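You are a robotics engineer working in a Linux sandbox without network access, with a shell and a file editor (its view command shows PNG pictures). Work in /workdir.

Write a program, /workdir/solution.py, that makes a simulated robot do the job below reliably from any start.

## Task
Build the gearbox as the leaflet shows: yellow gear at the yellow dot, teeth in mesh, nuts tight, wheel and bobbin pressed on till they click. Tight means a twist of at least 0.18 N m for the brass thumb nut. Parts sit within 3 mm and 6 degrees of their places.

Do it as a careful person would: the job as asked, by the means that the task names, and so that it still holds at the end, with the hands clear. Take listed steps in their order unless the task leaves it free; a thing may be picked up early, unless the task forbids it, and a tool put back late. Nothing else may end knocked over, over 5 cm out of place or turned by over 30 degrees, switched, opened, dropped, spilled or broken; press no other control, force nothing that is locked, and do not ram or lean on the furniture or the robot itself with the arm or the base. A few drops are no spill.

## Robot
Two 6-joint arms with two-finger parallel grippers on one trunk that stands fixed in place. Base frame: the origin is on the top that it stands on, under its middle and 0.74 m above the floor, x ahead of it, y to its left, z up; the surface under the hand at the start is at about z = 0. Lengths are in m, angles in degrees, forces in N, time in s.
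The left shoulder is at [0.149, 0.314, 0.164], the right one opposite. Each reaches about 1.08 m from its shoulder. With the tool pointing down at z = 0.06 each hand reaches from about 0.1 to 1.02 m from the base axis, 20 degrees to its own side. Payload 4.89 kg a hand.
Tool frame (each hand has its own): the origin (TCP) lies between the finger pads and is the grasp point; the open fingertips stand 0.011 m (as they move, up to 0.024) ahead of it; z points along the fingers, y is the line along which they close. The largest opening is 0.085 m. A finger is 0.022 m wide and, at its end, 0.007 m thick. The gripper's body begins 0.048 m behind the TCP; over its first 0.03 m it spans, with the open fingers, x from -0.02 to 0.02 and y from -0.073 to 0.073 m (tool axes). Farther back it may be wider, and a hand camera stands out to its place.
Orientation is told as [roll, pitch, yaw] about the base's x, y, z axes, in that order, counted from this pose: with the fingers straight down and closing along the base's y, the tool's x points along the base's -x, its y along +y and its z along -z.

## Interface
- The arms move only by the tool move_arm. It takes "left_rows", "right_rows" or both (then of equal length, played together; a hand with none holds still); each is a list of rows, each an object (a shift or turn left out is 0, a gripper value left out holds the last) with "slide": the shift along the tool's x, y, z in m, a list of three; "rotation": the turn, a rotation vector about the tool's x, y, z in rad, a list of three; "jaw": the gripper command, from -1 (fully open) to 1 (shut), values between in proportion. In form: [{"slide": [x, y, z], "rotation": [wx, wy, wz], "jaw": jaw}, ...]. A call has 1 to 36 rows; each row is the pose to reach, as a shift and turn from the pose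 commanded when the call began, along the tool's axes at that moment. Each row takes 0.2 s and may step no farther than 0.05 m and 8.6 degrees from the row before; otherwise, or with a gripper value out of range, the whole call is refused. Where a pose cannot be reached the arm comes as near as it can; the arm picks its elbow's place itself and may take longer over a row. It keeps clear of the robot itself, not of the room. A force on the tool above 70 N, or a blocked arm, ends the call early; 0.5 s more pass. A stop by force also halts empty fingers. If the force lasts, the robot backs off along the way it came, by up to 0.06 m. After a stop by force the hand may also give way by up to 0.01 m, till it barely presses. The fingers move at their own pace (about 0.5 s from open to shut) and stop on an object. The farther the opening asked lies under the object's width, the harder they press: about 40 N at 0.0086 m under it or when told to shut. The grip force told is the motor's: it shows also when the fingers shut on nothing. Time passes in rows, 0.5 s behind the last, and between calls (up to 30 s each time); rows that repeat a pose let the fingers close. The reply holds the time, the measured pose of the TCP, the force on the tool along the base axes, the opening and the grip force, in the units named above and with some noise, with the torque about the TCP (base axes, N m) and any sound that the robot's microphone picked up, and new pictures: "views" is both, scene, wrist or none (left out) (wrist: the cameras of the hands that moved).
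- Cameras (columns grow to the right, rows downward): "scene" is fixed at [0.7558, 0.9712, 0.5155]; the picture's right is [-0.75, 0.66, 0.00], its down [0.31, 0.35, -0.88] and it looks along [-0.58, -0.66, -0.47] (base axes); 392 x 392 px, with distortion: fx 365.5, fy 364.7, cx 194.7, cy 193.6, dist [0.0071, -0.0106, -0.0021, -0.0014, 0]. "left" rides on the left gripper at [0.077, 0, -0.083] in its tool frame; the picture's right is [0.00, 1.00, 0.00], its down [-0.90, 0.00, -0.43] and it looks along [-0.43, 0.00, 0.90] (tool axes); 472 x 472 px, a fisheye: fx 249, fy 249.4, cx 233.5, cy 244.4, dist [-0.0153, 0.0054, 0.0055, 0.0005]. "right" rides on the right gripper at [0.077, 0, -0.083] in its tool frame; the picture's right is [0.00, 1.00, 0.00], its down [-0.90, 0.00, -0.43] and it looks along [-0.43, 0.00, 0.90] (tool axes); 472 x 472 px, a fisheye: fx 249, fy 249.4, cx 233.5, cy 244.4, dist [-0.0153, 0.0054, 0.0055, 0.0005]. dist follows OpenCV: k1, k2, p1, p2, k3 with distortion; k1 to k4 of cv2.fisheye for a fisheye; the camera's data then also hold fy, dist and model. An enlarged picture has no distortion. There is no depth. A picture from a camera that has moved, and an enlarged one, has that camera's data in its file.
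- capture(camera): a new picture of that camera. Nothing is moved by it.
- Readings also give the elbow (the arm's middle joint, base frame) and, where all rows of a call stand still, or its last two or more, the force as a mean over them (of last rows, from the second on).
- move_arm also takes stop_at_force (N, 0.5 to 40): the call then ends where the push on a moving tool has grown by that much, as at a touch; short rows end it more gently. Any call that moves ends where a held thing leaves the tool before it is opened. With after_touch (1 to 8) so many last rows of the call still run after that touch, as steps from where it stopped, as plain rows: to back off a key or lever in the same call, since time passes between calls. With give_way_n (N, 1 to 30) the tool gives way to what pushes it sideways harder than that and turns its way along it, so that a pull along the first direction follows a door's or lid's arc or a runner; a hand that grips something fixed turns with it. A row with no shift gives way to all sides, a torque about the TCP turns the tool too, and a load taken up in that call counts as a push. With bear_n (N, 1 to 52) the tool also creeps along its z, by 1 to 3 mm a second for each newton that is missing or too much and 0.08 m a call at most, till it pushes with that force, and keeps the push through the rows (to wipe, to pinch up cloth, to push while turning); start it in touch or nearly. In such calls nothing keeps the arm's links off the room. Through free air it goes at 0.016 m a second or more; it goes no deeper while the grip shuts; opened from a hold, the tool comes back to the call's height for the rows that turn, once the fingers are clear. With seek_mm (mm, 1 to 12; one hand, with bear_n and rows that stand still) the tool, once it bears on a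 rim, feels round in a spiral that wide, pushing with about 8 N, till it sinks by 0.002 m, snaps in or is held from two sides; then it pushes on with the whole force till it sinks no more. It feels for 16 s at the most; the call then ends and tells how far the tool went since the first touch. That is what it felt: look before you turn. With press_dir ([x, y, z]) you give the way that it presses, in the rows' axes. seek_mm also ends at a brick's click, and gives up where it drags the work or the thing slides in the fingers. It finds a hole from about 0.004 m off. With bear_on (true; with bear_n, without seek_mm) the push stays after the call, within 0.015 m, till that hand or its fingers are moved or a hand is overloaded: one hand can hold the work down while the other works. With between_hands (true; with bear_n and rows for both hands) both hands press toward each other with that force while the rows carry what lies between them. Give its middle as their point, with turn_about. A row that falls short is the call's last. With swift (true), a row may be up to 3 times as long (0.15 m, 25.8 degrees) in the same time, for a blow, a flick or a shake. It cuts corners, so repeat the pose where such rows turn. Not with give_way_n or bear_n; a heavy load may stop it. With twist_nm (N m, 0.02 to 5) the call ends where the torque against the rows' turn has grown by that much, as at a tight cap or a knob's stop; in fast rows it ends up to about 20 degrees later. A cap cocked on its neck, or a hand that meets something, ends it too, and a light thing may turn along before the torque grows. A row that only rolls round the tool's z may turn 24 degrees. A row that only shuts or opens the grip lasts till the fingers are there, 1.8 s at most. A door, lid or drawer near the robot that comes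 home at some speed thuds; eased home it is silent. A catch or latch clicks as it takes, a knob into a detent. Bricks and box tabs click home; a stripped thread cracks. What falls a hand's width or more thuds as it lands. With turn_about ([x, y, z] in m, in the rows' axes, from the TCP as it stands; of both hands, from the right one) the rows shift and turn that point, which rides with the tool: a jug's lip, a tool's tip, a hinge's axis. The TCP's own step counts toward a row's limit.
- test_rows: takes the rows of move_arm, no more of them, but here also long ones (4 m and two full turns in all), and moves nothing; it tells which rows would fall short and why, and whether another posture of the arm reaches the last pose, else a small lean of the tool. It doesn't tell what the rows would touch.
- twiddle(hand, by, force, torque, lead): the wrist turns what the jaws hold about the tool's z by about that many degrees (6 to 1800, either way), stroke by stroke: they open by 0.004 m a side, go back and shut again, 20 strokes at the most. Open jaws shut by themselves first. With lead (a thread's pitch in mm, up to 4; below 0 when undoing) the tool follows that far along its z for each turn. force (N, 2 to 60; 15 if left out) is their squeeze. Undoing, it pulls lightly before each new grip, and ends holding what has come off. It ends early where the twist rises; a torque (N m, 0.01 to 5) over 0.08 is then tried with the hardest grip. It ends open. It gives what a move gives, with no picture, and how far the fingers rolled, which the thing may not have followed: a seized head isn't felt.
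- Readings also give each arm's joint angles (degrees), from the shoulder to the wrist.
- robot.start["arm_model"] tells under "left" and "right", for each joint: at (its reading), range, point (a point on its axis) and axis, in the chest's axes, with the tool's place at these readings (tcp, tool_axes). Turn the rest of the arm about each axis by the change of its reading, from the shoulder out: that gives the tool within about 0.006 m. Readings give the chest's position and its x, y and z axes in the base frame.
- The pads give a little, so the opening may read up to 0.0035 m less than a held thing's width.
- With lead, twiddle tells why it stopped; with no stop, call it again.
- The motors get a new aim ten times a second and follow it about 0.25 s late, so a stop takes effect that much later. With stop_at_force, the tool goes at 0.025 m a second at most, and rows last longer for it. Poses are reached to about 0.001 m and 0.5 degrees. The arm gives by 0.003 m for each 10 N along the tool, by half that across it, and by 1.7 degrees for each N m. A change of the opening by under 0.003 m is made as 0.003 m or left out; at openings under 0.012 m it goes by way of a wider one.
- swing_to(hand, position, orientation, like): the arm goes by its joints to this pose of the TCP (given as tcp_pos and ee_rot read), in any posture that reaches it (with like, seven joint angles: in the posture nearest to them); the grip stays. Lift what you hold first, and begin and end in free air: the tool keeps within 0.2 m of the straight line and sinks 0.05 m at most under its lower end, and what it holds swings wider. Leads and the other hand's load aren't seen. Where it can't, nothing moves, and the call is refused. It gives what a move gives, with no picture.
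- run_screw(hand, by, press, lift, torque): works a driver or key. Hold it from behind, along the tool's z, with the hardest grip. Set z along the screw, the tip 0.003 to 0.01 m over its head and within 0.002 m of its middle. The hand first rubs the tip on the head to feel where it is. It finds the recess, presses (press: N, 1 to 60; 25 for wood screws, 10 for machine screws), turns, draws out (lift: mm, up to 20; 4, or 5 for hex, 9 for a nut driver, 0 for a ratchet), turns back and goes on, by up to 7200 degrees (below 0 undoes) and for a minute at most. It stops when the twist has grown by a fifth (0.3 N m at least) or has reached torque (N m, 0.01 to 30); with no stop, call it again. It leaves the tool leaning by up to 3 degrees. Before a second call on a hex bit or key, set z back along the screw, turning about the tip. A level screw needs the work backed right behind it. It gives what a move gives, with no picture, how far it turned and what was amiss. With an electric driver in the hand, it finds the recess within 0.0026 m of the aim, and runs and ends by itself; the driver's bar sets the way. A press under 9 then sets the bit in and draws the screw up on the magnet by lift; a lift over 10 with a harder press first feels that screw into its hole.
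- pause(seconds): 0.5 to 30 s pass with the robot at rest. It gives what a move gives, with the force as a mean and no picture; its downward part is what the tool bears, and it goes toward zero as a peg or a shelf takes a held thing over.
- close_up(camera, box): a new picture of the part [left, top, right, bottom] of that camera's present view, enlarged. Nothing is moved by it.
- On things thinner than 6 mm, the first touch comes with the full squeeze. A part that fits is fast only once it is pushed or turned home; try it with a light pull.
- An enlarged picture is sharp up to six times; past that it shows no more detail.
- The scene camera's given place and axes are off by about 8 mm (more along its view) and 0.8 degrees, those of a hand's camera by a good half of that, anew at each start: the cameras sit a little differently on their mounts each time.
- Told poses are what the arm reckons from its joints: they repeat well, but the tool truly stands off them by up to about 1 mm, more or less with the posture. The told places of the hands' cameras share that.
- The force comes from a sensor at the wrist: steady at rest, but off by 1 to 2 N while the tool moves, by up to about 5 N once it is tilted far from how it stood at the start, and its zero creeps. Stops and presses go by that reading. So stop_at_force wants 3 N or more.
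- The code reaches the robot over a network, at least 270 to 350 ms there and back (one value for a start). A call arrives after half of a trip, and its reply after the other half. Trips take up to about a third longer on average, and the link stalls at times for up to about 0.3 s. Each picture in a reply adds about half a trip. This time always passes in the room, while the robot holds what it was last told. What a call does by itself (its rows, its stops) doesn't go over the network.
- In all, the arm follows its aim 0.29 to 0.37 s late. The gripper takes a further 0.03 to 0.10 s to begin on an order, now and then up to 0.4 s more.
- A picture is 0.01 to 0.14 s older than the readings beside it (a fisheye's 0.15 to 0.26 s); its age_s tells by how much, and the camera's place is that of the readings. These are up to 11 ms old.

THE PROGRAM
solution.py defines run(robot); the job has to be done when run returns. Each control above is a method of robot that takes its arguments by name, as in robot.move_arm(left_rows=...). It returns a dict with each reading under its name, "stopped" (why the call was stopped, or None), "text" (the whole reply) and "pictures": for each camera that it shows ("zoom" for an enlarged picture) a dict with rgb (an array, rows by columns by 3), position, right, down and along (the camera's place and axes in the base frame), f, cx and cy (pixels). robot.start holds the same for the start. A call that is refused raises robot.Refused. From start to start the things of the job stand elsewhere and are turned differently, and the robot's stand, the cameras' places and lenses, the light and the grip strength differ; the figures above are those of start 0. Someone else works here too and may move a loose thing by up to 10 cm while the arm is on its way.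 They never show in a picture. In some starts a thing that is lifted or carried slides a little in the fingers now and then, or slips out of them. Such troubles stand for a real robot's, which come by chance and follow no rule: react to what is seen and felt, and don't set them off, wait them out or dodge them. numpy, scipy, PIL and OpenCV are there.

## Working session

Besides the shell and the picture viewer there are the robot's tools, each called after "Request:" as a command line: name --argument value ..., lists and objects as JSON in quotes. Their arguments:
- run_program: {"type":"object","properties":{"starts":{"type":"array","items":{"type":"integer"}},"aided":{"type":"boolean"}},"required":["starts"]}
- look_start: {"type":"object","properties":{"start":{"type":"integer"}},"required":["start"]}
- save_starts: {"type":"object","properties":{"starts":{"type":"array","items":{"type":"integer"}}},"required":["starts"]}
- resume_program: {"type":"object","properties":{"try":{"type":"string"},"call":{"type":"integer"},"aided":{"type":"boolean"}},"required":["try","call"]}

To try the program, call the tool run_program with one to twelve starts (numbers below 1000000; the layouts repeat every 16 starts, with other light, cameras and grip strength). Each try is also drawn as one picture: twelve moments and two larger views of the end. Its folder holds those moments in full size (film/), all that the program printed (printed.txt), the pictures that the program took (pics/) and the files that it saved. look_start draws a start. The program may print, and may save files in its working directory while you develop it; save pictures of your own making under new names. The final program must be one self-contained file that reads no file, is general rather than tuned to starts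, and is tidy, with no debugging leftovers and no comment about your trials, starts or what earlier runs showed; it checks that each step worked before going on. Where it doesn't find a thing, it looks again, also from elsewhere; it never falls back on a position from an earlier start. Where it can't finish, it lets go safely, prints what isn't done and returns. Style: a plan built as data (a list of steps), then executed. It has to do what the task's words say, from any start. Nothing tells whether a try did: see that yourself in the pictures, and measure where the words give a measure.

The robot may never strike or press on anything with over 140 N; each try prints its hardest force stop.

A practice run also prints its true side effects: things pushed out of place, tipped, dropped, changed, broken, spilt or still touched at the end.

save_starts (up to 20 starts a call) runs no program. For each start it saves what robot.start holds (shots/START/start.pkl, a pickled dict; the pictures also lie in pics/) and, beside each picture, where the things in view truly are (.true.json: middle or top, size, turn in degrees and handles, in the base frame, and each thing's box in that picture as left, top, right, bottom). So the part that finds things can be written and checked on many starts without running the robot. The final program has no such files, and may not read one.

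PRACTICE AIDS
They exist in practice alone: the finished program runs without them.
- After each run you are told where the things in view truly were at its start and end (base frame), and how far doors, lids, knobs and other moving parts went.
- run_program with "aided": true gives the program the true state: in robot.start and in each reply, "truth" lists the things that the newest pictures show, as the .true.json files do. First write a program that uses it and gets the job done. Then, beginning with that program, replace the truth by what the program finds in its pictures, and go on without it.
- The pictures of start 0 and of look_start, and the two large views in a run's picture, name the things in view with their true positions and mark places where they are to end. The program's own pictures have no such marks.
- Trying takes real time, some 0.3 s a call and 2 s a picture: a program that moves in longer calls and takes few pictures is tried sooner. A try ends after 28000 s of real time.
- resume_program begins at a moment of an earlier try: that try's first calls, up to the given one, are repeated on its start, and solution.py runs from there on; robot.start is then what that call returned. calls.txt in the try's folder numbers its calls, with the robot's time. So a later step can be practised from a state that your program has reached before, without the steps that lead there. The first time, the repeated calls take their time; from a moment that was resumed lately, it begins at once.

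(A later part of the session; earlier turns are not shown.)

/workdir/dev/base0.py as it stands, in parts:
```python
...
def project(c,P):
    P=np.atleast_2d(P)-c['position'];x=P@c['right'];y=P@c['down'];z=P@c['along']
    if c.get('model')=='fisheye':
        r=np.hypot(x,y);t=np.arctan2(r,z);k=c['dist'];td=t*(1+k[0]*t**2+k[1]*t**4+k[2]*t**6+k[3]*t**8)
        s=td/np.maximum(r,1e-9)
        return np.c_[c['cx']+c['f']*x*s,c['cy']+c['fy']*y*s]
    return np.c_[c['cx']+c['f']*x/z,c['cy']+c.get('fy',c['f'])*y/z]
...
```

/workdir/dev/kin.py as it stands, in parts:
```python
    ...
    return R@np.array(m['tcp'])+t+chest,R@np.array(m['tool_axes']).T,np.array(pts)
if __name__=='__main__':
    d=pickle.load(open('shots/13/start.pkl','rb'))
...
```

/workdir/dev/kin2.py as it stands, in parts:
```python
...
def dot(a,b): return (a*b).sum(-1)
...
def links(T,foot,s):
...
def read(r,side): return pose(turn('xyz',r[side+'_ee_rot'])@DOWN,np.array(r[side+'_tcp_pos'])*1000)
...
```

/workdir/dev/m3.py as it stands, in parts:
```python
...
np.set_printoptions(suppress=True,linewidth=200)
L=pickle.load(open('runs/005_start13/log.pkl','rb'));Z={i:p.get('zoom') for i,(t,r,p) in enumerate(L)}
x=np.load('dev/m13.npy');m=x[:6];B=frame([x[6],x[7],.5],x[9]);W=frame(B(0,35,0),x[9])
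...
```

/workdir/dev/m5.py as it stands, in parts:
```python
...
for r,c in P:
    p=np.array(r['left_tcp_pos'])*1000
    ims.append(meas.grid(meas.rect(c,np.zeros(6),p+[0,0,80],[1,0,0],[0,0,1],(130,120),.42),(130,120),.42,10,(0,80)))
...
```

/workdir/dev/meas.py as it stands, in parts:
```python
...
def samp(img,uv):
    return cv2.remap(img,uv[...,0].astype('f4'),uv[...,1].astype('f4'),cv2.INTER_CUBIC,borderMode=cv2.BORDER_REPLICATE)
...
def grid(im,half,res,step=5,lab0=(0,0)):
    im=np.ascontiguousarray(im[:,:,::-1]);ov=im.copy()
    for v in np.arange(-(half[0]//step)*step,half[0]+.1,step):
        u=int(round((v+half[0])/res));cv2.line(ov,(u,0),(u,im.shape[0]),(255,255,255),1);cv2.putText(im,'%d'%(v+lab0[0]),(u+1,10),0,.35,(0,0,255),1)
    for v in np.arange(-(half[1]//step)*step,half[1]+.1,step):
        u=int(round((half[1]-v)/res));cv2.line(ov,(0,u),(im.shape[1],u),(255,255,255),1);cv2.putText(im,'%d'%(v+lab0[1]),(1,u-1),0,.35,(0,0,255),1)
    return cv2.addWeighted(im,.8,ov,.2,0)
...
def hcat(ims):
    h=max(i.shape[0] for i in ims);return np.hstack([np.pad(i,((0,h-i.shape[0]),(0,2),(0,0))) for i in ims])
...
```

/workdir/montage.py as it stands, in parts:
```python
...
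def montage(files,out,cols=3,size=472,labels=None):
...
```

View /workdir/pics/a.png

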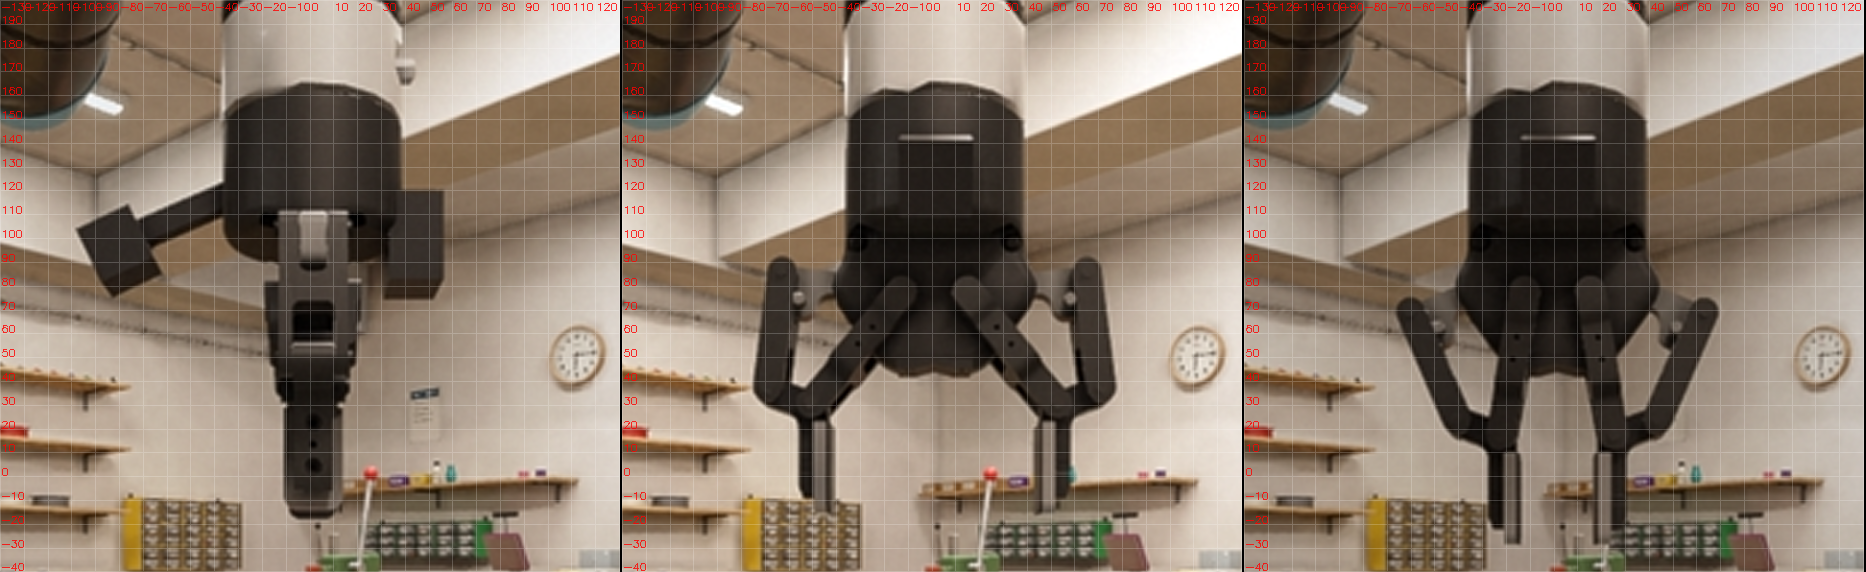

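```bash
cd /workdir; cat > dev/m6.py <<'E'
from kin2 import *
np.set_printoptions(suppress=True,linewidth=200,precision=0)
L=pickle.load(open('runs/007_start13/log.pkl','rb'))
FT=dict(left=np.array([60,420,164.]),right=np.array([60,-420,164.]))
def seg(P,a,b):
    d=b-a;t=np.clip(dot(P-a,d)/dot(d,d),0,1);return np.linalg.norm(P-a-t[...,None]*d,axis=-1)
HAND=np.array([[0,0,5,22],[0,35,-25,18],[0,-35,-25,18],[0,55,-65,18],[0,-55,-65,18],[0,0,-75,35],[0,0,-120,40],[0,0,-180,42],[0,0,-242,50],[82,0,-93,22],[-45,0,-100,25.]])
def clear(T,side):
    k=links(T,FT[side],1 if side=='left' else -1)
    P=np.einsum('nij,kj->nki',T[:,:3,:3],HAND[:,:3])+T[:,None,:3,3]
    P=np.concatenate([P,k['W2'][:,None],k['W1'][:,None],(k['W1']/2+k['W2']/2)[:,None],(k['W1']*.75+k['E2']*.25)[:,None]],1);r=np.r_[HAND[:,3],45,45,45,40]
    n=len(T);o=lambda v:np.tile(np.array(v,float),(n,1))
    caps=[(k['S']*[1,1,0],k['S'],65),(k['S'],k['S2'],60),(k['S2'],k['E'],55),(o([-20,0,0]),o([-20,0,900]),50)]
    return np.stack([seg(P,a[:,None],b[:,None])-r-R for a,b,R in caps],1),k
good=[];bad=[]
for side,T,t in L:
    C,k=clear(T,side);m=re.search(r'row (\d+): ([^;]*); short by ([\d.]+) m and ([\d.]+)',t)
    i=int(m.group(1))-1 if m else 30
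    if i:good.append(C[:i].min(0))
    if m:
        j=np.unravel_index(C[i].argmin(),C[i].shape);bad.append((round(C[i].min()),int(j[0]),int(j[1]),round(k['bend'][i]),round(k['q5'][i]),round(k['q6'][i]),round(k['roll'][i]),round(k['lean'][i]),m.group(2)[-12:],side[0],m.group(3),m.group(4)))
print('least clearance of feasible rows per capsule x sphere');print(np.min(good,0))
bad.sort(key=lambda b:-b[0])
for b in bad[:45]:print(b)
print(np.percentile([b[0] for b in bad],[0,10,25,50,75,90]))
E
python3 dev/m6.py
```

```text
least clearance of feasible rows per capsule x sphere
[[ 25.  15.  20.  22.  20.  46.  66.  96. 117.  30.  55.  86.  33.  49.  73.]
 [ 22.  23.  12.  11.   7.  33.  48.  58.  79.  11.  16.  38.  38.  38.  78.]
 [ 27.  31.  30.  23.  24.  38.  53.  63.  56.  16.  21.  32.  86.  48.  69.]
 [ -6. -23. -22. -15. -14. -15. -20. -37. -66. -39. -22. -34.  57.   5.  46.]]
(214, 2, 14, 108, 129, 90, -178, 21, 'he shoulder)', 'l', '0.019', '5.0')
(189, 2, 14, 121, 234, 85, 178, 50, 'he shoulder)', 'l', '0.002', '3.0')
(145, 3, 11, 110, 143, 59, 105, 25, 'he other arm', 'l', '0.008', '1.0')
(61, 1, 10, 149, 101, 93, -154, -54, "robot's body", 'l', '0.005', '3.0')
(48, 2, 11, 158, 166, 160, -95, 4, "robot's body", 'l', '0.006', '2.0')
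(43, 1, 10, 147, 91, 88, -177, -26, 'he shoulder)', 'l', '0.004', '1.0')
(41, 2, 11, 159, 127, 107, -45, -49, "robot's body", 'r', '0.004', '1.0')
(40, 1, 2, 145, 90, 90, -125, -55, "robot's body", 'l', '0.011', '3.0')
(40, 2, 11, 159, 127, 114, -71, -40, "robot's body", 'r', '0.007', '2.0')
(39, 2, 11, 159, 119, 90, 62, -41, "robot's body", 'l', '0.004', '1.0')
(39, 1, 4, 145, 92, 87, -101, -54, "robot's body", 'r', '0.005', '4.0')
(39, 0, 12, 159, 215, 155, 115, 33, "robot's body", 'r', '0.01', '6.0')
(37, 2, 11, 160, 119, 90, -83, -41, "robot's body", 'l', '0.006', '1.0')
(37, 1, 9, 147, 92, 92, -45, -53, "robot's body", 'l', '0.004', '0.0')
(37, 2, 11, 160, 118, 90, -77, -42, "robot's body", 'l', '0.006', '1.0')
(37, 2, 11, 160, 120, 90, -157, -39, "robot's body", 'l', '0.005', '3.0')
(37, 2, 11, 160, 124, 90, 54, -36, "robot's body", 'r', '0.006', '0.0')
(37, 2, 11, 160, 134, 90, 89, -25, "robot's body", 'r', '0.004', '1.0')
(36, 2, 11, 160, 123, 90, -50, -37, "robot's body", 'l', '0.007', '0.0')
(36, 2, 11, 160, 130, 90, 39, -29, "robot's body", 'l', '0.003', '1.0')
(36, 2, 11, 160, 147, 92, -22, -17, "robot's body", 'r', '0.003', '1.0')
(35, 2, 11, 160, 201, 37, 132, 6, "robot's body", 'l', '0.014', '5.0')
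(35, 2, 11, 160, 158, 112, 53, -17, "robot's body", 'l', '0.003', '1.0')
(35, 1, 3, 159, 114, 90, 116, -46, "robot's body", 'l', '0.006', '2.0')
(35, 2, 11, 160, 121, 90, -115, -39, "robot's body", 'l', '0.007', '3.0')
(35, 2, 11, 160, 134, 85, 37, -32, "robot's body", 'r', '0.01', '2.0')
(34, 2, 11, 160, 119, 90, -114, -41, "robot's body", 'l', '0.009', '3.0')
(34, 2, 11, 160, 122, 90, 131, -38, "robot's body", 'l', '0.008', '4.0')
(34, 2, 11, 160, 136, 96, 41, -31, "robot's body", 'l', '0.007', '2.0')
(34, 2, 11, 160, 124, 90, -110, -36, "robot's body", 'l', '0.011', '4.0')
(34, 2, 11, 160, 126, 109, -72, -28, "robot's body", 'l', '0.005', '2.0')
(34, 2, 11, 160, 128, 50, -91, -31, "robot's body", 'l', '0.012', '3.0')
(33, 2, 11, 160, 135, 120, 101, -19, "robot's body", 'l', '0.016', '2.0')
(33, 1, 4, 151, 97, 90, -139, -54, "robot's body", 'l', '0.005', '2.0')
(33, 2, 11, 160, 131, 61, 120, -45, "robot's body", 'l', '0.005', '3.0')
(33, 2, 11, 160, 161, 86, 6, -30, "robot's body", 'r', '0.006', '1.0')
(32, 1, 3, 159, 116, 107, 87, -44, "robot's body", 'l', '0.005', '1.0')
(32, 2, 11, 160, 133, 95, 53, -31, "robot's body", 'l', '0.01', '3.0')
(32, 2, 11, 160, 176, 110, -130, 0, "robot's body", 'l', '0.004', '2.0')
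(32, 2, 11, 160, 199, 80, 164, 8, "robot's body", 'l', '0.007', '5.0')
(32, 2, 11, 160, 149, 60, 75, -19, "robot's body", 'r', '0.012', '2.0')
(32, 2, 11, 160, 157, 128, -71, -15, "robot's body", 'r', '0.008', '2.0')
(32, 2, 11, 160, 142, 49, -98, -23, "robot's body", 'r', '0.004', '3.0')
(31, 2, 11, 161, 180, 84, -12, -7, "robot's body", 'l', '0.004', '1.0')
(31, 2, 11, 161, 100, 47, 84, -57, "robot's body", 'l', '0.01', '7.0')
[-51.   7.  13.  21.  31.  37.]
```

```bash
cd /workdir; cat > dev/m7.py <<'E'
import pickle,numpy as np,cv2
from base0 import project
import meas
L=pickle.load(open('runs/006_start13/log.pkl','rb'));C=[L[i][2]['right'] for i in(2,3,4)]
C+=[pickle.load(open(f'shots/{s}/start.pkl','rb'))['pictures']['scene'] for s in(8,12,10)]
ims=[]
for c,(ex) in zip([C[1],C[2],C[3],C[4],C[5]],[[0,1,0],[1,0,0],[0,1,0],[1,0,0],[1,0,0]]):
    a=np.arange(-200,200,1.2);b=np.arange(600,-50,-1.2)
    P=(a[None,:,None]*np.array(ex)+b[:,None,None]*np.array([0,0,1]))/1000
    im=meas.samp(c['rgb'],project(c,P.reshape(-1,3)).reshape(len(b),len(a),2))
    ims.append(meas.grid(im,(200,325),1.2,50,(0,275)));print(c['position'])
cv2.imwrite('pics/a.png',meas.hcat(ims))
E
python3 dev/m7.py
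```

```text
[ 0.4611 -0.0689  0.4821]
[ 0.4236 -0.3865  0.4845]
[-0.521  -0.2345  1.0568]
[-0.5769 -0.0336  0.9594]
[-0.3634  0.1758  0.4661]
```

View /workdir/pics/a.png

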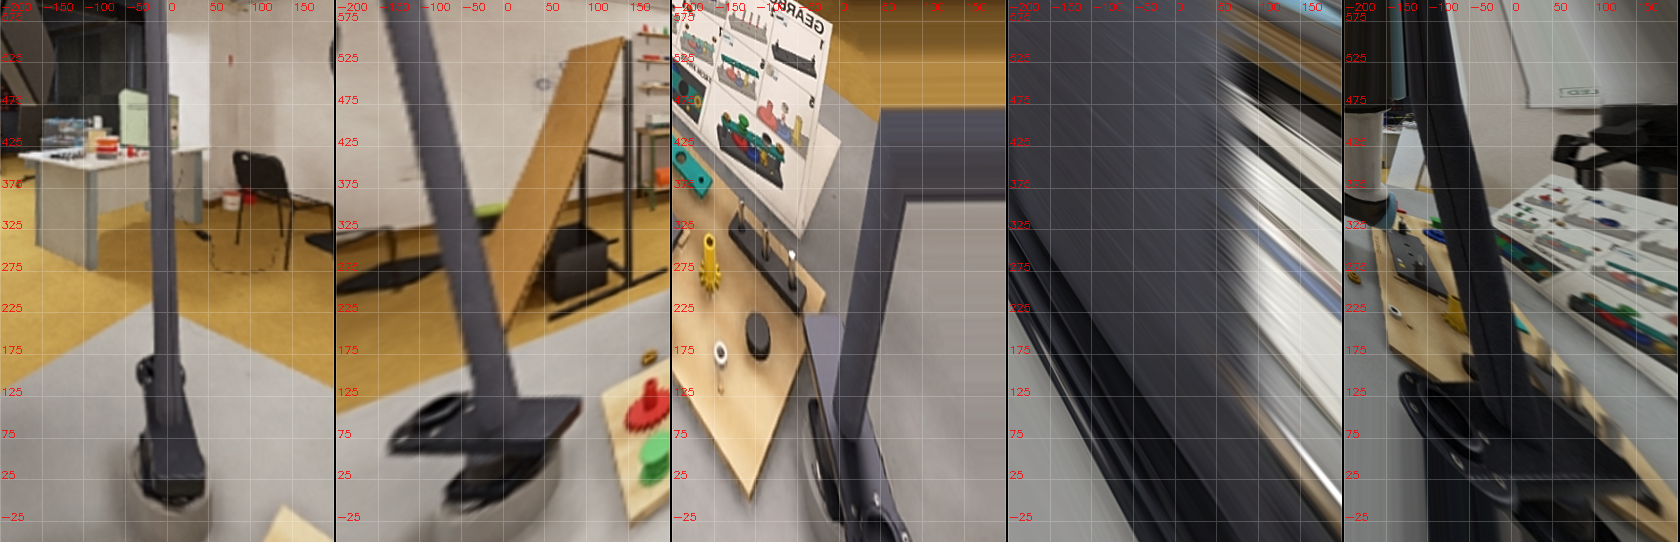

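```bash
mkdir -p /workdir/src; cd /workdir/src
cat > a_geometry.py <<'E'
"""Builds the gearbox kit as its leaflet shows.

The job is the list PLAN; class Job carries it out with the arm that stands nearest to the kit.
Parts are found in the hand camera's pictures by their colours and measured by fitting their
outlines. Lengths are in mm, angles in degrees, forces in N; poses are 4 x 4 matrices.
"""
import itertools
import re
from collections import namedtuple

import cv2
import numpy as np
from scipy.spatial.transform import Rotation


class Trouble(Exception):
    """Something did not go as planned; the message says what."""


# ------------------------------------------------------------------------------------ geometry

UP = np.array([0.0, 0.0, 1.0])
FINGERS_DOWN = np.diag([-1.0, 1.0, -1.0])


def turn(axes, degrees):
    return Rotation.from_euler(axes, degrees, degrees=True).as_matrix()


def pose(position=(0, 0, 0), rotation=np.eye(3)):
    position, rotation = np.asarray(position, float), np.asarray(rotation)
    frame = np.zeros(np.broadcast_shapes(position.shape[:-1], rotation.shape[:-2]) + (4, 4))
    frame[..., :3, :3], frame[..., :3, 3], frame[..., 3, 3] = rotation, position, 1
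    return frame


def nudge(six):
    """The pose made of a shift and a rotation vector."""
    return pose(six[:3], Rotation.from_rotvec(six[3:], degrees=True).as_matrix())


def inverse(frame):
    return np.linalg.inv(frame)


def carry(frame, points):
    """Points given in a frame, as the frame's parent sees them."""
    return np.asarray(points, float) @ frame[:3, :3].T + frame[:3, 3]


def raised(frame, height):
    return pose(height * UP) @ frame


def backed(tool, distance):
    return tool @ pose(-distance * UP)


def facing(yaw, pitch=0.0):
    """The tool's axes, fingers down; a positive pitch lifts the side with the camera."""
    return turn('z', yaw) @ FINGERS_DOWN @ turn('y', pitch)


def dot(a, b):
    return (a * b).sum(-1)


def length(vector):
    return np.linalg.norm(vector, axis=-1)


def unit(vector):
    return vector / np.maximum(length(vector), 1e-9)[..., None]


def wrap(degrees):
    return (degrees + 180) % 360 - 180


def heading(vector):
    return np.degrees(np.arctan2(vector[..., 1], vector[..., 0]))


def compass(degrees):
    angle = np.radians(degrees)
    return np.stack([np.cos(angle), np.sin(angle), 0 * angle], -1)


def between(a, b):
    return np.degrees(np.arccos(np.clip(dot(unit(a), unit(b)), -1, 1)))


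def tilt_of(frame):
    return between(frame[..., :3, 2], UP)


def apart(a, b):
    """How far two poses lie apart: (distance, angle)."""
    cosine = (dot(a[..., :3, :3], b[..., :3, :3]).sum(-1) - 1) / 2
    return length(a[..., :3, 3] - b[..., :3, 3]), np.degrees(np.arccos(np.clip(cosine, -1, 1)))


def grid(xs, ys, z=0.0):
    x, y = np.meshgrid(xs, ys)
    return np.stack([x, y, np.full(x.shape, float(z))], -1)


# -------------------------------------------------------------------------------------- shapes

def circle(radius):
    count = int(np.clip(4 * radius, 16, 48))
    return radius * compass(np.arange(count) * 360 / count)[:, :2]


def oblong(half_x, half_y):
    return np.array([[half_x, half_y], [-half_x, half_y], [-half_x, -half_y], [half_x, -half_y]], float)


def toothed(count, flank):
    """A gear's outline; flank lists (radius, half width) of a tooth from its root to its tip."""
    tooth = np.array([(r, -w) for r, w in flank] + list(flank[::-1]))
    return np.vstack([tooth @ turn('z', 360 * k / count)[:2, :2].T for k in range(count)])


def rim(corners, z, at=(0, 0)):
    """Points along a level polygon, and its direction at each of them."""
    points, ways = [], []
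    for a, b in zip(corners, np.roll(corners, -1, 0)):
        count = int(np.ceil(length(b - a) / 3))
        points += [[*(at + a + (b - a) * (k + 0.5) / count), z] for k in range(count)]
        ways += [[*unit(b - a), 0]] * count
    return np.array(points), np.array(ways)


class Prism:
    """An upright prism whose outline runs anticlockwise round the point `at`."""

    def __init__(self, corners, low, high, at=(0, 0)):
        self.corners = corners[np.argsort(heading(corners))]
        self.low, self.high, self.at = low, high, np.array(at, float)
        self.radius = length(corners).max()
        self.angles = heading(self.corners)
        self.normals = unit(np.roll(self.corners, -1, 0) - self.corners)[:, ::-1] * [1, -1]
        self.offsets = dot(self.normals, self.corners)
        self.box = np.array([[*(self.at + corners.min(0)), low], [*(self.at + corners.max(0)), high]])
        self.vertices = np.vstack([np.c_[self.corners + self.at, np.full(len(corners), z)] for z in (low, high)])

    def flanks(self, eye):
        """Points on the upright lines where the side turns away from the eye."""
        seen = self.normals @ (eye[:2] - self.at) > self.offsets
        corners = self.corners[seen != np.roll(seen, 1)] + self.at
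        count = int((self.high - self.low) / 2.5)
        heights = self.low + (np.arange(count) + 0.5) * (self.high - self.low) / max(count, 1)
        return np.c_[np.repeat(corners, count, 0), np.tile(heights, len(corners))]

    def hides(self, points, eye):
        """Which points the prism hides from the eye."""
        way = unit(eye - points) + 1e-9
        crossings = (self.box[:, None] + [[[0.1]], [[-0.1]]] - points) / way
        enter = np.maximum(crossings.min(0).max(1), 1.2)
        leave = np.minimum(crossings.max(0).min(1), length(eye - points))
        hidden = enter < leave
        steps = enter[hidden, None] + (leave - enter)[hidden, None] * np.linspace(0.02, 0.98, 9)
        probes = points[hidden, None, :2] + steps[..., None] * way[hidden, None, :2] - self.at
        side = np.searchsorted(self.angles, heading(probes)) - 1
        hidden[hidden] = (dot(probes, self.normals[side]) < self.offsets[side] - 0.1).any(1)
        return hidden


class Shape:
    """A body made of prisms, with round marks (x, z, radius[, y]) such as the mouths of holes."""

    def __init__(self, prisms, marks=()):
        self.prisms = prisms
        rims = [rim(p.corners, z, p.at) for p in prisms for z in (p.low, p.high)]
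        rims += [rim(circle(radius), z, np.array([x, sum(y)])) for x, z, radius, *y in marks]
        self.points, self.ways = (np.vstack(column) for column in zip(*rims))
        self.vertices = np.vstack([p.vertices for p in prisms])

    def hides(self, points, eye):
        return np.any([prism.hides(points, eye) for prism in self.prisms], 0)

    def edges(self, eye):
        """The edges that the eye sees: points on them, and their directions there."""
        flanks = np.vstack([prism.flanks(eye) for prism in self.prisms])
        points = np.vstack([self.points, flanks])
        ways = np.vstack([self.ways, np.tile(UP, (len(flanks), 1))])
        seen = ~self.hides(points, eye) & (length(np.cross(ways, unit(eye - points))) > 0.25)
        return points[seen], ways[seen]


def drum(radius, low, high, at=(0, 0)):
    return Prism(circle(radius), low, high, at)

E
cat > b_kit.py <<'E'

# ------------------------------------------------------------------------------------- the kit

BOARD_HALF = (310, 110)
BOARD_TOP = 14
PLATE_TOP = 30
BASE_ON_BOARD = (0, -35)
RACK_ON_BOARD = (-230, 70)
BAR_ON_BOARD = (0, 70)

# The gearbox's frame: the origin lies in the middle of the plate's top, the yellow dot toward -x.
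INPUT, MIDDLE, OUTPUT = -52.5, -7.5, 37.5
STUDS = (-100, 100)
DOT = (-78, -25.9)
BASE = Shape([Prism(oblong(114, 38), -16, 0)] + [drum(9, 0, 38.5, (x, 0)) for x in STUDS]
             + [drum(3, 38.5, 59.5, (x, 0)) for x in STUDS],
             [(x, -0.5, 5.15) for x in (INPUT, MIDDLE, OUTPUT)] + [(DOT[0], 0, 5.05, DOT[1])])

BIG_WHEEL = toothed(20, [(26.2, 2.3), (29.5, 2.1), (32.3, 1.0)])
PINION = toothed(10, [(11.3, 2.0), (14.5, 2.3), (17.4, 0.8)])

# A part's frame has its origin in the middle of the foot and z along the axis. `band` is where the
# fingers may take it (width, lowest and highest point), `tips` is the height of the fingertips in
# the grip that fits it, and `rights` is the lean from which it drops back onto its foot by itself.
Kind = namedtuple('Kind', 'name colour shape radius height band tips rights teeth', defaults=[0])

AXLE = Kind('steel axle', 'steel', Shape([drum(5, 0.7, 59.3)]), 5, 60, (10, 34, 60), 38, 0)
SPACER = Kind('white spacer', 'white', Shape([drum(9, 0.3, 11.7)], [(0, 11.3, 5.2), (0, 0.7, 5.2)]),
              9, 12, (18, 0, 12), 2.5, 25)
BLUE = Kind('blue double gear', 'blue',
            Shape([Prism(BIG_WHEEL, 0.5, 9.5), Prism(PINION, 9.5, 23), drum(8.5, 23, 25.5)],
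                  [(0, 25.2, 5.2), (0, 0.8, 5.2)]), 32.5, 26, (34, 11, 24), 12.5, 15, 10)
RED = Kind('large red gear', 'red',
           Shape([Prism(BIG_WHEEL, 0.5, 9.5), drum(9, 9.5, 46.2)], [(0, 46.2, 5.2), (0, 0.8, 5.2)]),
           32.5, 47, (18, 23, 47), 25, 15, 20)
YELLOW = Kind('small yellow gear', 'yellow',
              Shape([Prism(PINION, 0.5, 9.5), drum(9, 9.5, 58.3)], [(0, 58.2, 5.2), (0, 0.8, 5.2)]),
              17.5, 59, (18, 33, 59), 35, 8, 10)
BAR = Kind('teal bridge bar', 'teal',
           Shape([Prism(oblong(114, 16), 0, 8)],
                 [(x, 7.2, radius) for x, radius in
                  ((STUDS[0], 3.6), (INPUT, 9.5), (MIDDLE, 5.4), (OUTPUT, 9.5), (STUDS[1], 3.6))]),
           16, 8, (32, 0, 8), -3, 10)
NUT = Kind('brass thumb nut', 'brass',
           Shape([drum(7.5, 0.5, 5), drum(13.1, 5.5, 15.3)], [(0, 15.3, 3.3), (0, 0.7, 3.3)]),
           13, 16, (26, 5, 16), 4, 10)
WHEEL = Kind('black hand wheel', 'black', Shape([drum(17.1, 0.3, 17.2)], [(0, 0.8, 9.2)]),
             17, 18, (34, 0, 18), 3, 25)
BOBBIN = Kind('green bobbin', 'green',
              Shape([drum(19, 0.3, 2.6), drum(13, 2.6, 27.4), drum(19, 27.4, 29.6)], [(0, 0.8, 9.2)]),
              19, 30, (38, 0, 30), 1, 20)
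KINDS = (AXLE, SPACER, BLUE, RED, YELLOW, BAR, NUT, WHEEL, BOBBIN)

# One step fits one part at x in the gearbox's frame. Its foot first meets the gearbox at the height
# `mouth` and ends at `seat`; `way` names the method of Job that takes it from the one to the other.
Step = namedtuple('Step', 'label kind x mouth seat way')

PLAN = [
    Step('axle at the yellow dot', AXLE, INPUT, 0, -12, 'slide_on'),
    Step('middle axle', AXLE, MIDDLE, 0, -12, 'slide_on'),
    Step('far axle', AXLE, OUTPUT, 0, -12, 'slide_on'),
    Step('spacer on the far axle', SPACER, OUTPUT, 48, 0, 'slide_on'),
    Step('blue gear on the middle axle', BLUE, MIDDLE, 48, 0, 'slide_on'),
    Step('red gear in mesh on the far axle', RED, OUTPUT, 48, 12, 'slide_on'),
    Step('yellow gear in mesh at the yellow dot', YELLOW, INPUT, 48, 0, 'slide_on'),
    Step('spacer on the blue gear', SPACER, MIDDLE, 48, 26, 'slide_on'),
    Step('bridge bar on the posts', BAR, 0, 60, 39, 'slide_on'),
    Step('nut tight at the yellow dot', NUT, STUDS[0], 60, 47, 'screw_on'),
    Step('far nut tight', NUT, STUDS[1], 60, 47, 'screw_on'),
    Step('bobbin clicked onto the red gear', BOBBIN, OUTPUT, 59, 49, 'press_on'),
    Step('hand wheel clicked onto the yellow gear', WHEEL, INPUT, 59, 49, 'press_on'),
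]

# A part of some kind at a pose.
Thing = namedtuple('Thing', 'kind pose')


def middle_of(thing):
    return carry(thing.pose, thing.kind.height / 2 * UP)


def resting(kind, rotation, place):
    """The pose of a part so turned, with its middle over `place` and its lowest point at that height."""
    position = place - rotation[:, 2] * kind.height / 2
    position[2] = place[2] - (kind.shape.vertices @ rotation[2]).min() + 0.4
    return pose(position, rotation)


# ------------------------------------------------------------------------------------ the hand

def tip_reach(gap):
    """How far the fingertips stand ahead of the TCP at an opening."""
    return np.interp(gap, [0, 17, 30, 42.5, 55, 68.4, 85], [24, 24.2, 23.6, 22.1, 20, 16.7, 10.8])


def hand_shape(gap):
    """What the hand's camera sees of the hand, in the tool's frame."""
    tip = tip_reach(gap)
    prisms = [Prism(oblong(21, 40), -80, -46)]
    for side in (-1, 1):
        prisms.append(Prism(oblong(12.5, 7.5), tip - 40, tip + 1.5, (0, side * (gap / 2 + 7))))
        prisms.append(Prism(oblong(21, 36), -80, tip - 36, (0, side * (gap / 2 + 28))))
    return Shape(prisms)


def hand_balls(gap):
    """The hand as balls (x, y, z, radius) in the tool's frame, with a margin on all but the fingers."""
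    tip, half = tip_reach(gap), gap / 2
    balls = [(0, 0, -115, 43), (0, 0, -150, 43), (0, 0, -195, 46), (80, 0, -93, 28), (55, 0, -108, 14)]
    for side in (-1, 1):
        for back, thick in ((0, 7), (7, 13.5), (19, 13.5), (31, 13.5)):
            balls += [(x, side * (half + y), tip - back, 0) for x in (-11, 0, 11) for y in (0, thick)]
        balls += [(x, side * (half + y), tip - 48, 14) for x in (-5, 5) for y in (4, 19)]
        balls += [(0, side * (half / 2 + 39), tip / 2 - 60, 18), (0, side * 60, -72, 18),
                  (0, side * 15, -68, 24), (-57, side * 15, -78, 5), (-57, side * 15, -122, 5)]
    return np.array(balls, float)

E
cat > c_vision.py <<'E'

# -------------------------------------------------------------------------------------- vision

class Camera:
    """What is learnt of a hand's camera: how it sits on its mount, and its colour cast."""

    def __init__(self):
        self.mount = np.eye(4)
        self.gains = np.ones(3, np.float32)


class View:
    """A picture of a hand's camera, taken with the tool at `tool` and opened to `gap`."""

    def __init__(self, picture, camera, tool, gap):
        axes = np.column_stack([picture['right'], picture['down'], picture['along']])
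        self.told = pose(1000 * np.asarray(picture['position']), Rotation.from_matrix(axes).as_matrix())
        self.camera, self.tool, self.gap = camera, tool, gap
        self.rgb = picture['rgb'].astype(np.float32)
        self.focal = np.array([picture['f'], picture.get('fy', picture['f'])])
        self.centre = np.array([picture['cx'], picture['cy']])
        self.fisheye = picture['dist'] if picture.get('model') == 'fisheye' else None
        self.hand = hand_shape(gap)
        self.slope_maps = {}

    @property
    def frame(self):
        return self.told @ self.camera.mount

    @property
    def eye(self):
        return self.frame[:3, 3]

    def project(self, points, frame=None):
        local = carry(inverse(self.frame if frame is None else frame), points)
        if self.fisheye is None:
            return self.centre + self.focal * local[..., :2] / np.maximum(local[..., 2:], 1)
        angle = np.arctan2(length(local[..., :2]), local[..., 2])
        bent = angle * (1 + sum(k * angle ** (2 * i + 2) for i, k in enumerate(self.fisheye)))
        return self.centre + self.focal * unit(local[..., :2]) * bent[..., None]

    def scale(self, point):
        """Pixels to the mm at a point."""
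        return self.focal[0] / (length(point - self.eye) if self.fisheye is not None
                                else max(dot(point - self.eye, self.frame[:3, 2]), 1))

    def sees(self, points, others=()):
        """Which points lie in the picture, hidden neither by the hand nor by the other things."""
        pixels = self.project(points)
        seen = ((pixels > 3) & (pixels < np.array(self.rgb.shape[1::-1]) - 4)).all(1)
        seen &= between(points - self.eye, self.frame[:3, 2]) < 56
        for shape, frame in [(self.hand, self.tool)] + [(other.kind.shape, other.pose) for other in others]:
            seen[seen] = ~shape.hides(carry(inverse(frame), points[seen]), carry(inverse(frame), self.eye))
        return seen

    def colours(self, points):
        """The colours at a 2-d array of points, freed from the camera's cast."""
        return sample(self.rgb, self.project(points)) * self.camera.gains

    def slopes(self, blur):
        """The colour steps toward the right and downward, at a blur in pixels."""
        blur = max(1.0, round(2 * blur) / 2)
        if blur not in self.slope_maps:
            smooth = cv2.GaussianBlur(self.rgb, (0, 0), blur) * (2.5 * np.hypot(blur, 1) / 8)
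            self.slope_maps[blur] = [cv2.Sobel(smooth, cv2.CV_32F, *order) for order in ((1, 0), (0, 1))]
        return self.slope_maps[blur]

    def edges(self, shape, frame, others=()):
        """A shape's edges in this picture: its points, their pixels and the normals there."""
        points, ways = shape.edges(carry(inverse(frame), self.eye))
        seen = self.sees(carry(frame, points), others)
        points, ways = points[seen], ways[seen]
        pixels = self.project(carry(frame, points))
        return points, pixels, unit(self.project(carry(frame, points + 0.2 * ways)) - pixels)[:, ::-1] * [1, -1]


def sample(image, pixels):
    pixels = pixels.astype(np.float32)
    return cv2.remap(image, pixels[..., 0], pixels[..., 1], cv2.INTER_LINEAR, borderMode=cv2.BORDER_REPLICATE)


def firmness(step):
    """How surely a colour step of this size is an edge, from 0 to 1."""
    return step ** 2 / (step ** 2 + 14.0 ** 2)


Match = namedtuple('Match', 'view points pixels normals weights scale')


def match_edges(view, shape, frame, reach, others=()):
    """For each point on the shape's edges, the best edge in the picture within `reach` mm across it."""
    points, pixels, normals = view.edges(shape, frame, others)
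    scale = view.scale(frame[:3, 3])
    if not len(points):
        return Match(view, points, pixels, normals, np.zeros(0), scale)
    offsets = np.linspace(-1, 1, 25) * max(reach * scale, 2)
    probes = pixels[:, None] + offsets[None, :, None] * normals[:, None]
    right, down = (sample(slope, probes) for slope in view.slopes(reach * scale / 6))
    across = length(right * normals[:, None, :1] + down * normals[:, None, 1:])
    along = length(right * normals[:, None, 1:] - down * normals[:, None, :1])
    peaks = (across[:, 1:-1] > across[:, :-2]) & (across[:, 1:-1] >= across[:, 2:])
    merit = peaks * np.maximum(across - along, 0)[:, 1:-1]
    best = (np.sqrt(merit) * (1 - 0.6 * (offsets[1:-1] / offsets[-1]) ** 2)).argmax(1)
    rows = np.arange(len(points))
    before, peak, after = (across[rows, best + k] for k in range(3))
    fine = np.clip(0.5 * (before - after) / np.minimum(before - 2 * peak + after, -1e-6), -1, 1)
    shift = offsets[best + 1] + fine * (offsets[1] - offsets[0])
    return Match(view, points, pixels + shift[:, None] * normals, normals, firmness(merit[rows, best]), scale)


def misfits(match, frame, mount=None):
    """How far, in mm, the shape at this pose lies beside the matched edges."""
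    camera = match.view.frame if mount is None else match.view.told @ mount
    return dot(match.view.project(carry(frame, match.points), camera) - match.pixels, match.normals) / match.scale


def settle(errors, values, weights, spread):
    """Robust least squares: the values that make errors(values) small, each held near 0 to about 1."""
    weights = weights * min(1.0, 60 / max(weights.sum(), 1)) / 0.25 ** 2
    for _ in range(4):
        now = errors(values)
        slopes = np.column_stack([errors(values + 1e-3 * row) - now for row in np.eye(len(values))]) / 1e-3
        weighted = slopes.T * weights / (1 + (now / spread) ** 2)
        values = values - np.linalg.solve(weighted @ slopes + np.eye(len(values)), weighted @ now + values)
    return values


Fit = namedtuple('Fit', 'pose support')


def fit_pose(views, shape, guess, slack, reaches=(2.5, 1.6, 1.0, 0.7), others=(), pivot=0.0):
    """Fits a shape's edges to the pictures. `slack` tells how far it may shift along and turn about
    its own axes from the guess, about the height `pivot`. Support is the share of edges found."""
    slack = np.array(slack, float)
    free = np.flatnonzero(slack)

    def placed(values):
        six = np.zeros(6)
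        six[free] = values * slack[free]
        return guess @ pose(pivot * UP) @ nudge(six) @ pose(-pivot * UP)

    def errors(values):
        frame = placed(values)
        return np.concatenate([misfits(match, frame) for match in matches])

    found = np.zeros(len(free))
    for reach in reaches:
        matches = [match_edges(view, shape, placed(found), reach, others) for view in views]
        weights = np.concatenate([match.weights for match in matches])
        if len(weights) < 12:
            return Fit(guess, 0.0)
        found = settle(errors, found, weights, reach / 3)
    return Fit(placed(found), float(np.mean(weights * np.exp(-(errors(found) / 0.5) ** 2))))


def search_poses(views, shape, guesses, shifts, grain, others=()):
    """Tries each guessed pose at each shift, `grain` mm apart, and gives the fits, the best first."""
    middle = guesses[0][:3, 3]
    ways = compass(np.arange(12) * 15.0)[:, :2].astype(np.float32)
    scores = np.zeros((len(guesses), len(shifts)))
    for view in views:
        scale = view.scale(middle)
        right, down = view.slopes(grain * scale / 4)
        steps = np.array([length(right * x + down * y) for x, y in ways])
        size = 2 * int(grain * scale / 3) + 1
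        maps = np.array([cv2.dilate(layer, np.ones((size, size), np.uint8))
                         for layer in firmness(np.maximum(steps - 1.5 * np.roll(steps, 6, 0), 0) / 2)])
        maps[:, [0, -1]] = maps[:, :, [0, -1]] = 0
        moves = view.project(middle + shifts) - view.project(middle)
        for row, guess in zip(scores, guesses):
            _, pixels, normals = view.edges(shape, guess, others)
            u, v = np.clip(np.rint(pixels + moves[:, None]).astype(int), 0, len(maps[0]) - 1).T
            row += maps[np.rint(heading(normals) / 15).astype(int)[:, None] % 12, v, u].sum(0) / (len(u) + 10)
    fits = [Fit(pose(shifts[row.argmax()]) @ guess, row.max() / len(views)) for row, guess in zip(scores, guesses)]
    return sorted(fits, key=lambda fit: -fit.support)


def level_shifts(extent, step):
    line = np.arange(-extent, extent + step / 2, step)
    shifts = grid(line, line).reshape(-1, 3)
    return shifts[length(shifts) <= extent + step / 2]


def ramp(value, low, high):
    return np.clip((value - low) / (high - low), 0, 1)


def likeness(rgb, colour):
    """How much each pixel looks like a part of this colour, from 0 to 1."""
    r, g, b = np.moveaxis(rgb + 6, -1, 0)
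    if colour == 'red':
        return ramp(r / np.maximum(g, b), 1.6, 2.0)
    if colour == 'blue':
        return ramp(b / r, 1.5, 1.9) * ramp(b / g, 1.2, 1.4)
    if colour == 'green':
        return ramp(g / np.maximum(r, b), 1.2, 1.35)
    if colour == 'teal':
        return ramp(np.minimum(g, b) / r, 1.3, 1.7) * ramp(g / b, 0.8, 0.9) * ramp(b / g, 0.75, 0.85)
    if colour in ('yellow', 'brass'):
        return ramp(g / b, 1.7, 2.2) * ramp(g / r, 0.45, 0.55) * ramp(r / g, 0.9, 1.0)
    return ramp(np.minimum(np.minimum(r, g), b) / np.maximum(np.maximum(r, g), b), 0.72, 0.84)


def find_board(views):
    """The kit board's pose, and how well its pattern of wood, grey and teal fits there."""
    cell = 5.0
    points = grid(np.arange(-150, 950, cell), np.arange(-950, 950, cell), 20)
    total, count = np.zeros((2,) + points.shape[:2], np.float32)
    for view in views:
        seen = view.sees(points.reshape(-1, 3)).reshape(count.shape)
        weight = seen / length(points - view.eye) ** 6
        r, _, b = np.moveaxis(view.colours(points) + 6, -1, 0)
        total += weight * np.clip((r - b) / (r + b), -0.2, 0.28) * 1e16
        count += weight * 1e16
    seen = (count > 0).astype(np.float32)
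    warmth = total / np.maximum(count, 1e-9)
    line = np.arange(-76, 77) * cell
    best = Fit(np.eye(4), 0.0)
    for yaw in np.arange(0, 360, 2.5):
        local = (grid(line, line) @ turn('z', yaw))[..., :2]

        def patch(centre, half):
            return (np.abs(local - centre) < half).all(-1).astype(np.float32)

        def summed(image, kernel):
            return cv2.filter2D(image, -1, kernel, borderType=cv2.BORDER_CONSTANT)

        window = patch((0, 0), np.add(BOARD_HALF, 35))
        pattern = (patch((0, 0), BOARD_HALF) - patch(BASE_ON_BOARD, (114, 38))
                   - patch(RACK_ON_BOARD, (60, 14)) - 1.5 * patch(BAR_ON_BOARD, (114, 16)))
        n = summed(seen, window) + 1
        sum_p, sum_w = summed(seen, pattern), summed(warmth, window)
        spread = (summed(seen, pattern ** 2) - sum_p ** 2 / n) * (summed(warmth ** 2, window) - sum_w ** 2 / n)
        score = (summed(warmth, pattern) - sum_p * sum_w / n) / np.sqrt(np.maximum(spread, 1) * window.sum() / n)
        at = np.unravel_index(score.argmax(), score.shape)
        if score[at] > best.support:
            best = Fit(pose(points[at] * [1, 1, 0], turn('z', yaw)), float(score[at]))
    return best


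def calibrate(views, poses):
    """Corrects the camera's mount so that the poses at which the views show the base become one."""
    camera = views[0].camera
    slack = np.array([5, 5, 5, 0.6, 0.6, 0.6, 30, 30, 0.7, 0, 0, 5])
    guess = pose([*poses[0][:2, 3], PLATE_TOP], turn('z', heading(poses[0][:3, 0])))

    def errors(values):
        mount, base = nudge((values * slack)[:6]), guess @ nudge((values * slack)[6:])
        return np.concatenate([misfits(match, base, mount) for match in matches])

    found = np.zeros(12)
    for reach, spread in ((1.0, 10), (1.0, 1), (1.0, 0.4), (0.7, 0.3)):
        matches = [match_edges(view, BASE, frame, reach) for view, frame in zip(views, poses)]
        weights = np.concatenate([match.weights for match in matches])
        found = settle(errors, found, weights, spread)
        camera.mount = nudge((found * slack)[:6])
        poses = [guess @ nudge((found * slack)[6:])] * len(views)
    return Fit(poses[0], float(np.mean(weights * np.exp(-(errors(found) / 0.5) ** 2))))

E
cd /workdir; cat > dev/t1.py <<'E'
import sys,time,pickle,json
src=''.join(open(f'/workdir/src/{f}.py').read() for f in('a_geometry','b_kit','c_vision'));exec(src)
np.set_printoptions(suppress=True,linewidth=200,precision=2)
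def rd(r,side): return pose(np.array(r[side+'_tcp_pos'])*1000,turn('xyz',r[side+'_ee_rot'])@FINGERS_DOWN)
def draw(view,shape,T,others=(),im=None,col=(255,0,255)):
    im=np.ascontiguousarray(view.rgb[:,:,::-1].astype('u1')) if im is None else im
    P,uv,n=view.edges(shape,T,others)
    for (u,v),(a,b) in zip(uv,n): cv2.line(im,(int((u-b*1.2)*16),int((v+a*1.2)*16)),(int((u+b*1.2)*16),int((v-a*1.2)*16)),col,1,cv2.LINE_AA,4)
    return im
if __name__=='__main__':
    for s in (0,2,8,13,14):
        d=pickle.load(open(f'shots/{s}/start.pkl','rb'));t=time.time()
        f=find_board([View(d['pictures'][c],Camera(),rd(d,c),85) for c in('left','right')]);print(s,f.pose[:3,3],heading(f.pose[:3,0]),round(f.support,2),round(time.time()-t,1))
    L=pickle.load(open('runs/005_start13/log.pkl','rb'));cam=Camera()
    V=[View(L[i][2]['zoom'],cam,rd(L[i][1],'left'),85) for i in(2,4,20,12,18)]
    g=pose([286,294,30],turn('z',-133));poses=[]
    for v in V:
        t=time.time()
        f=search_poses([v],BASE,[g@pose(rotation=turn('z',a+b)) for a in(-3,-1.5,0,1.5,3) for b in(0,180)],level_shifts(18,1.5),3)
        r=fit_pose([v],BASE,f[0].pose,(5,5,5,0,0,2),(3,2,1.2,.8));poses.append(r.pose)
        print([round(a.support,2) for a in f[:4]],heading(f[0].pose[:3,0]),r.pose[:3,3],heading(r.pose[:3,0]),r.support,time.time()-t)
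    r=calibrate(V,poses);print(r.pose[:3,3],heading(r.pose[:3,0]),r.support,cam.mount[:3,3],Rotation.from_matrix(cam.mount[:3,:3]).as_rotvec(degrees=True))
    from montage import montage
    ims=[draw(v,BASE,r.pose) for v in V[:2]]
    W=r.pose@pose([0,35,-30])
    for kind,idx,xyz in((YELLOW,(22,23),(-175,-5,14)),(NUT,(28,29),(-187,-82,14)),(BAR,(35,36),(0,70,26)),(BLUE,(38,39),(169,100,14)),(SPACER,(40,41),(-310,-147,0))):
        vs=[View(L[i][2]['zoom'],cam,rd(L[i][1],'left'),85) for i in idx];t=time.time()
        f=search_poses(vs,kind.shape,[W@pose(xyz,turn('z',a)) for a in(np.arange(0,36,3) if kind.teeth else [0])],level_shifts(8,1),1.5)
        r=fit_pose(vs,kind.shape,f[0].pose,(3,3,3,5,5,5 if kind.teeth or kind is BAR else 0));print(kind.name,round(f[0].support,2),carry(inverse(W),r.pose[:3,3]),tilt_of(r.pose).round(2),round(r.support,2),round(time.time()-t,1))
        ims+=[draw(v,kind.shape,r.pose) for v in vs]
    montage(ims,'pics/a.png',4,472)
E
python3 dev/t1.py
```

```text
0 [305. 270.   0.] -135.0 0.7 5.2
2 [ 295. -260.    0.] -45.000000000000014 0.6 4.8
8 [ 300. -260.    0.] -45.000000000000014 0.48 4.7
13 [305. 275.   0.] -135.0 0.7 4.6
14 [ 300. -260.    0.] -45.000000000000014 0.51 5.0Traceback (most recent call last):
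  File "/workdir/dev/t1.py", line 19, in <module>
    f=search_poses([v],BASE,[g@pose(rotation=turn('z',a+b)) for a in(-3,-1.5,0,1.5,3) for b in(0,180)],level_shifts(18,1.5),3)
  File "<string>", line 474, in search_poses
  File "<string>", line 376, in slopes
cv2.error: OpenCV(4.12.0) /io/opencv/modules/imgproc/src/filter.simd.hpp:3096: error: (-213:The function/feature is not implemented) Unsupported combination of buffer format (=22), and destination format (=21) in function 'getLinearColumnFilter'
```

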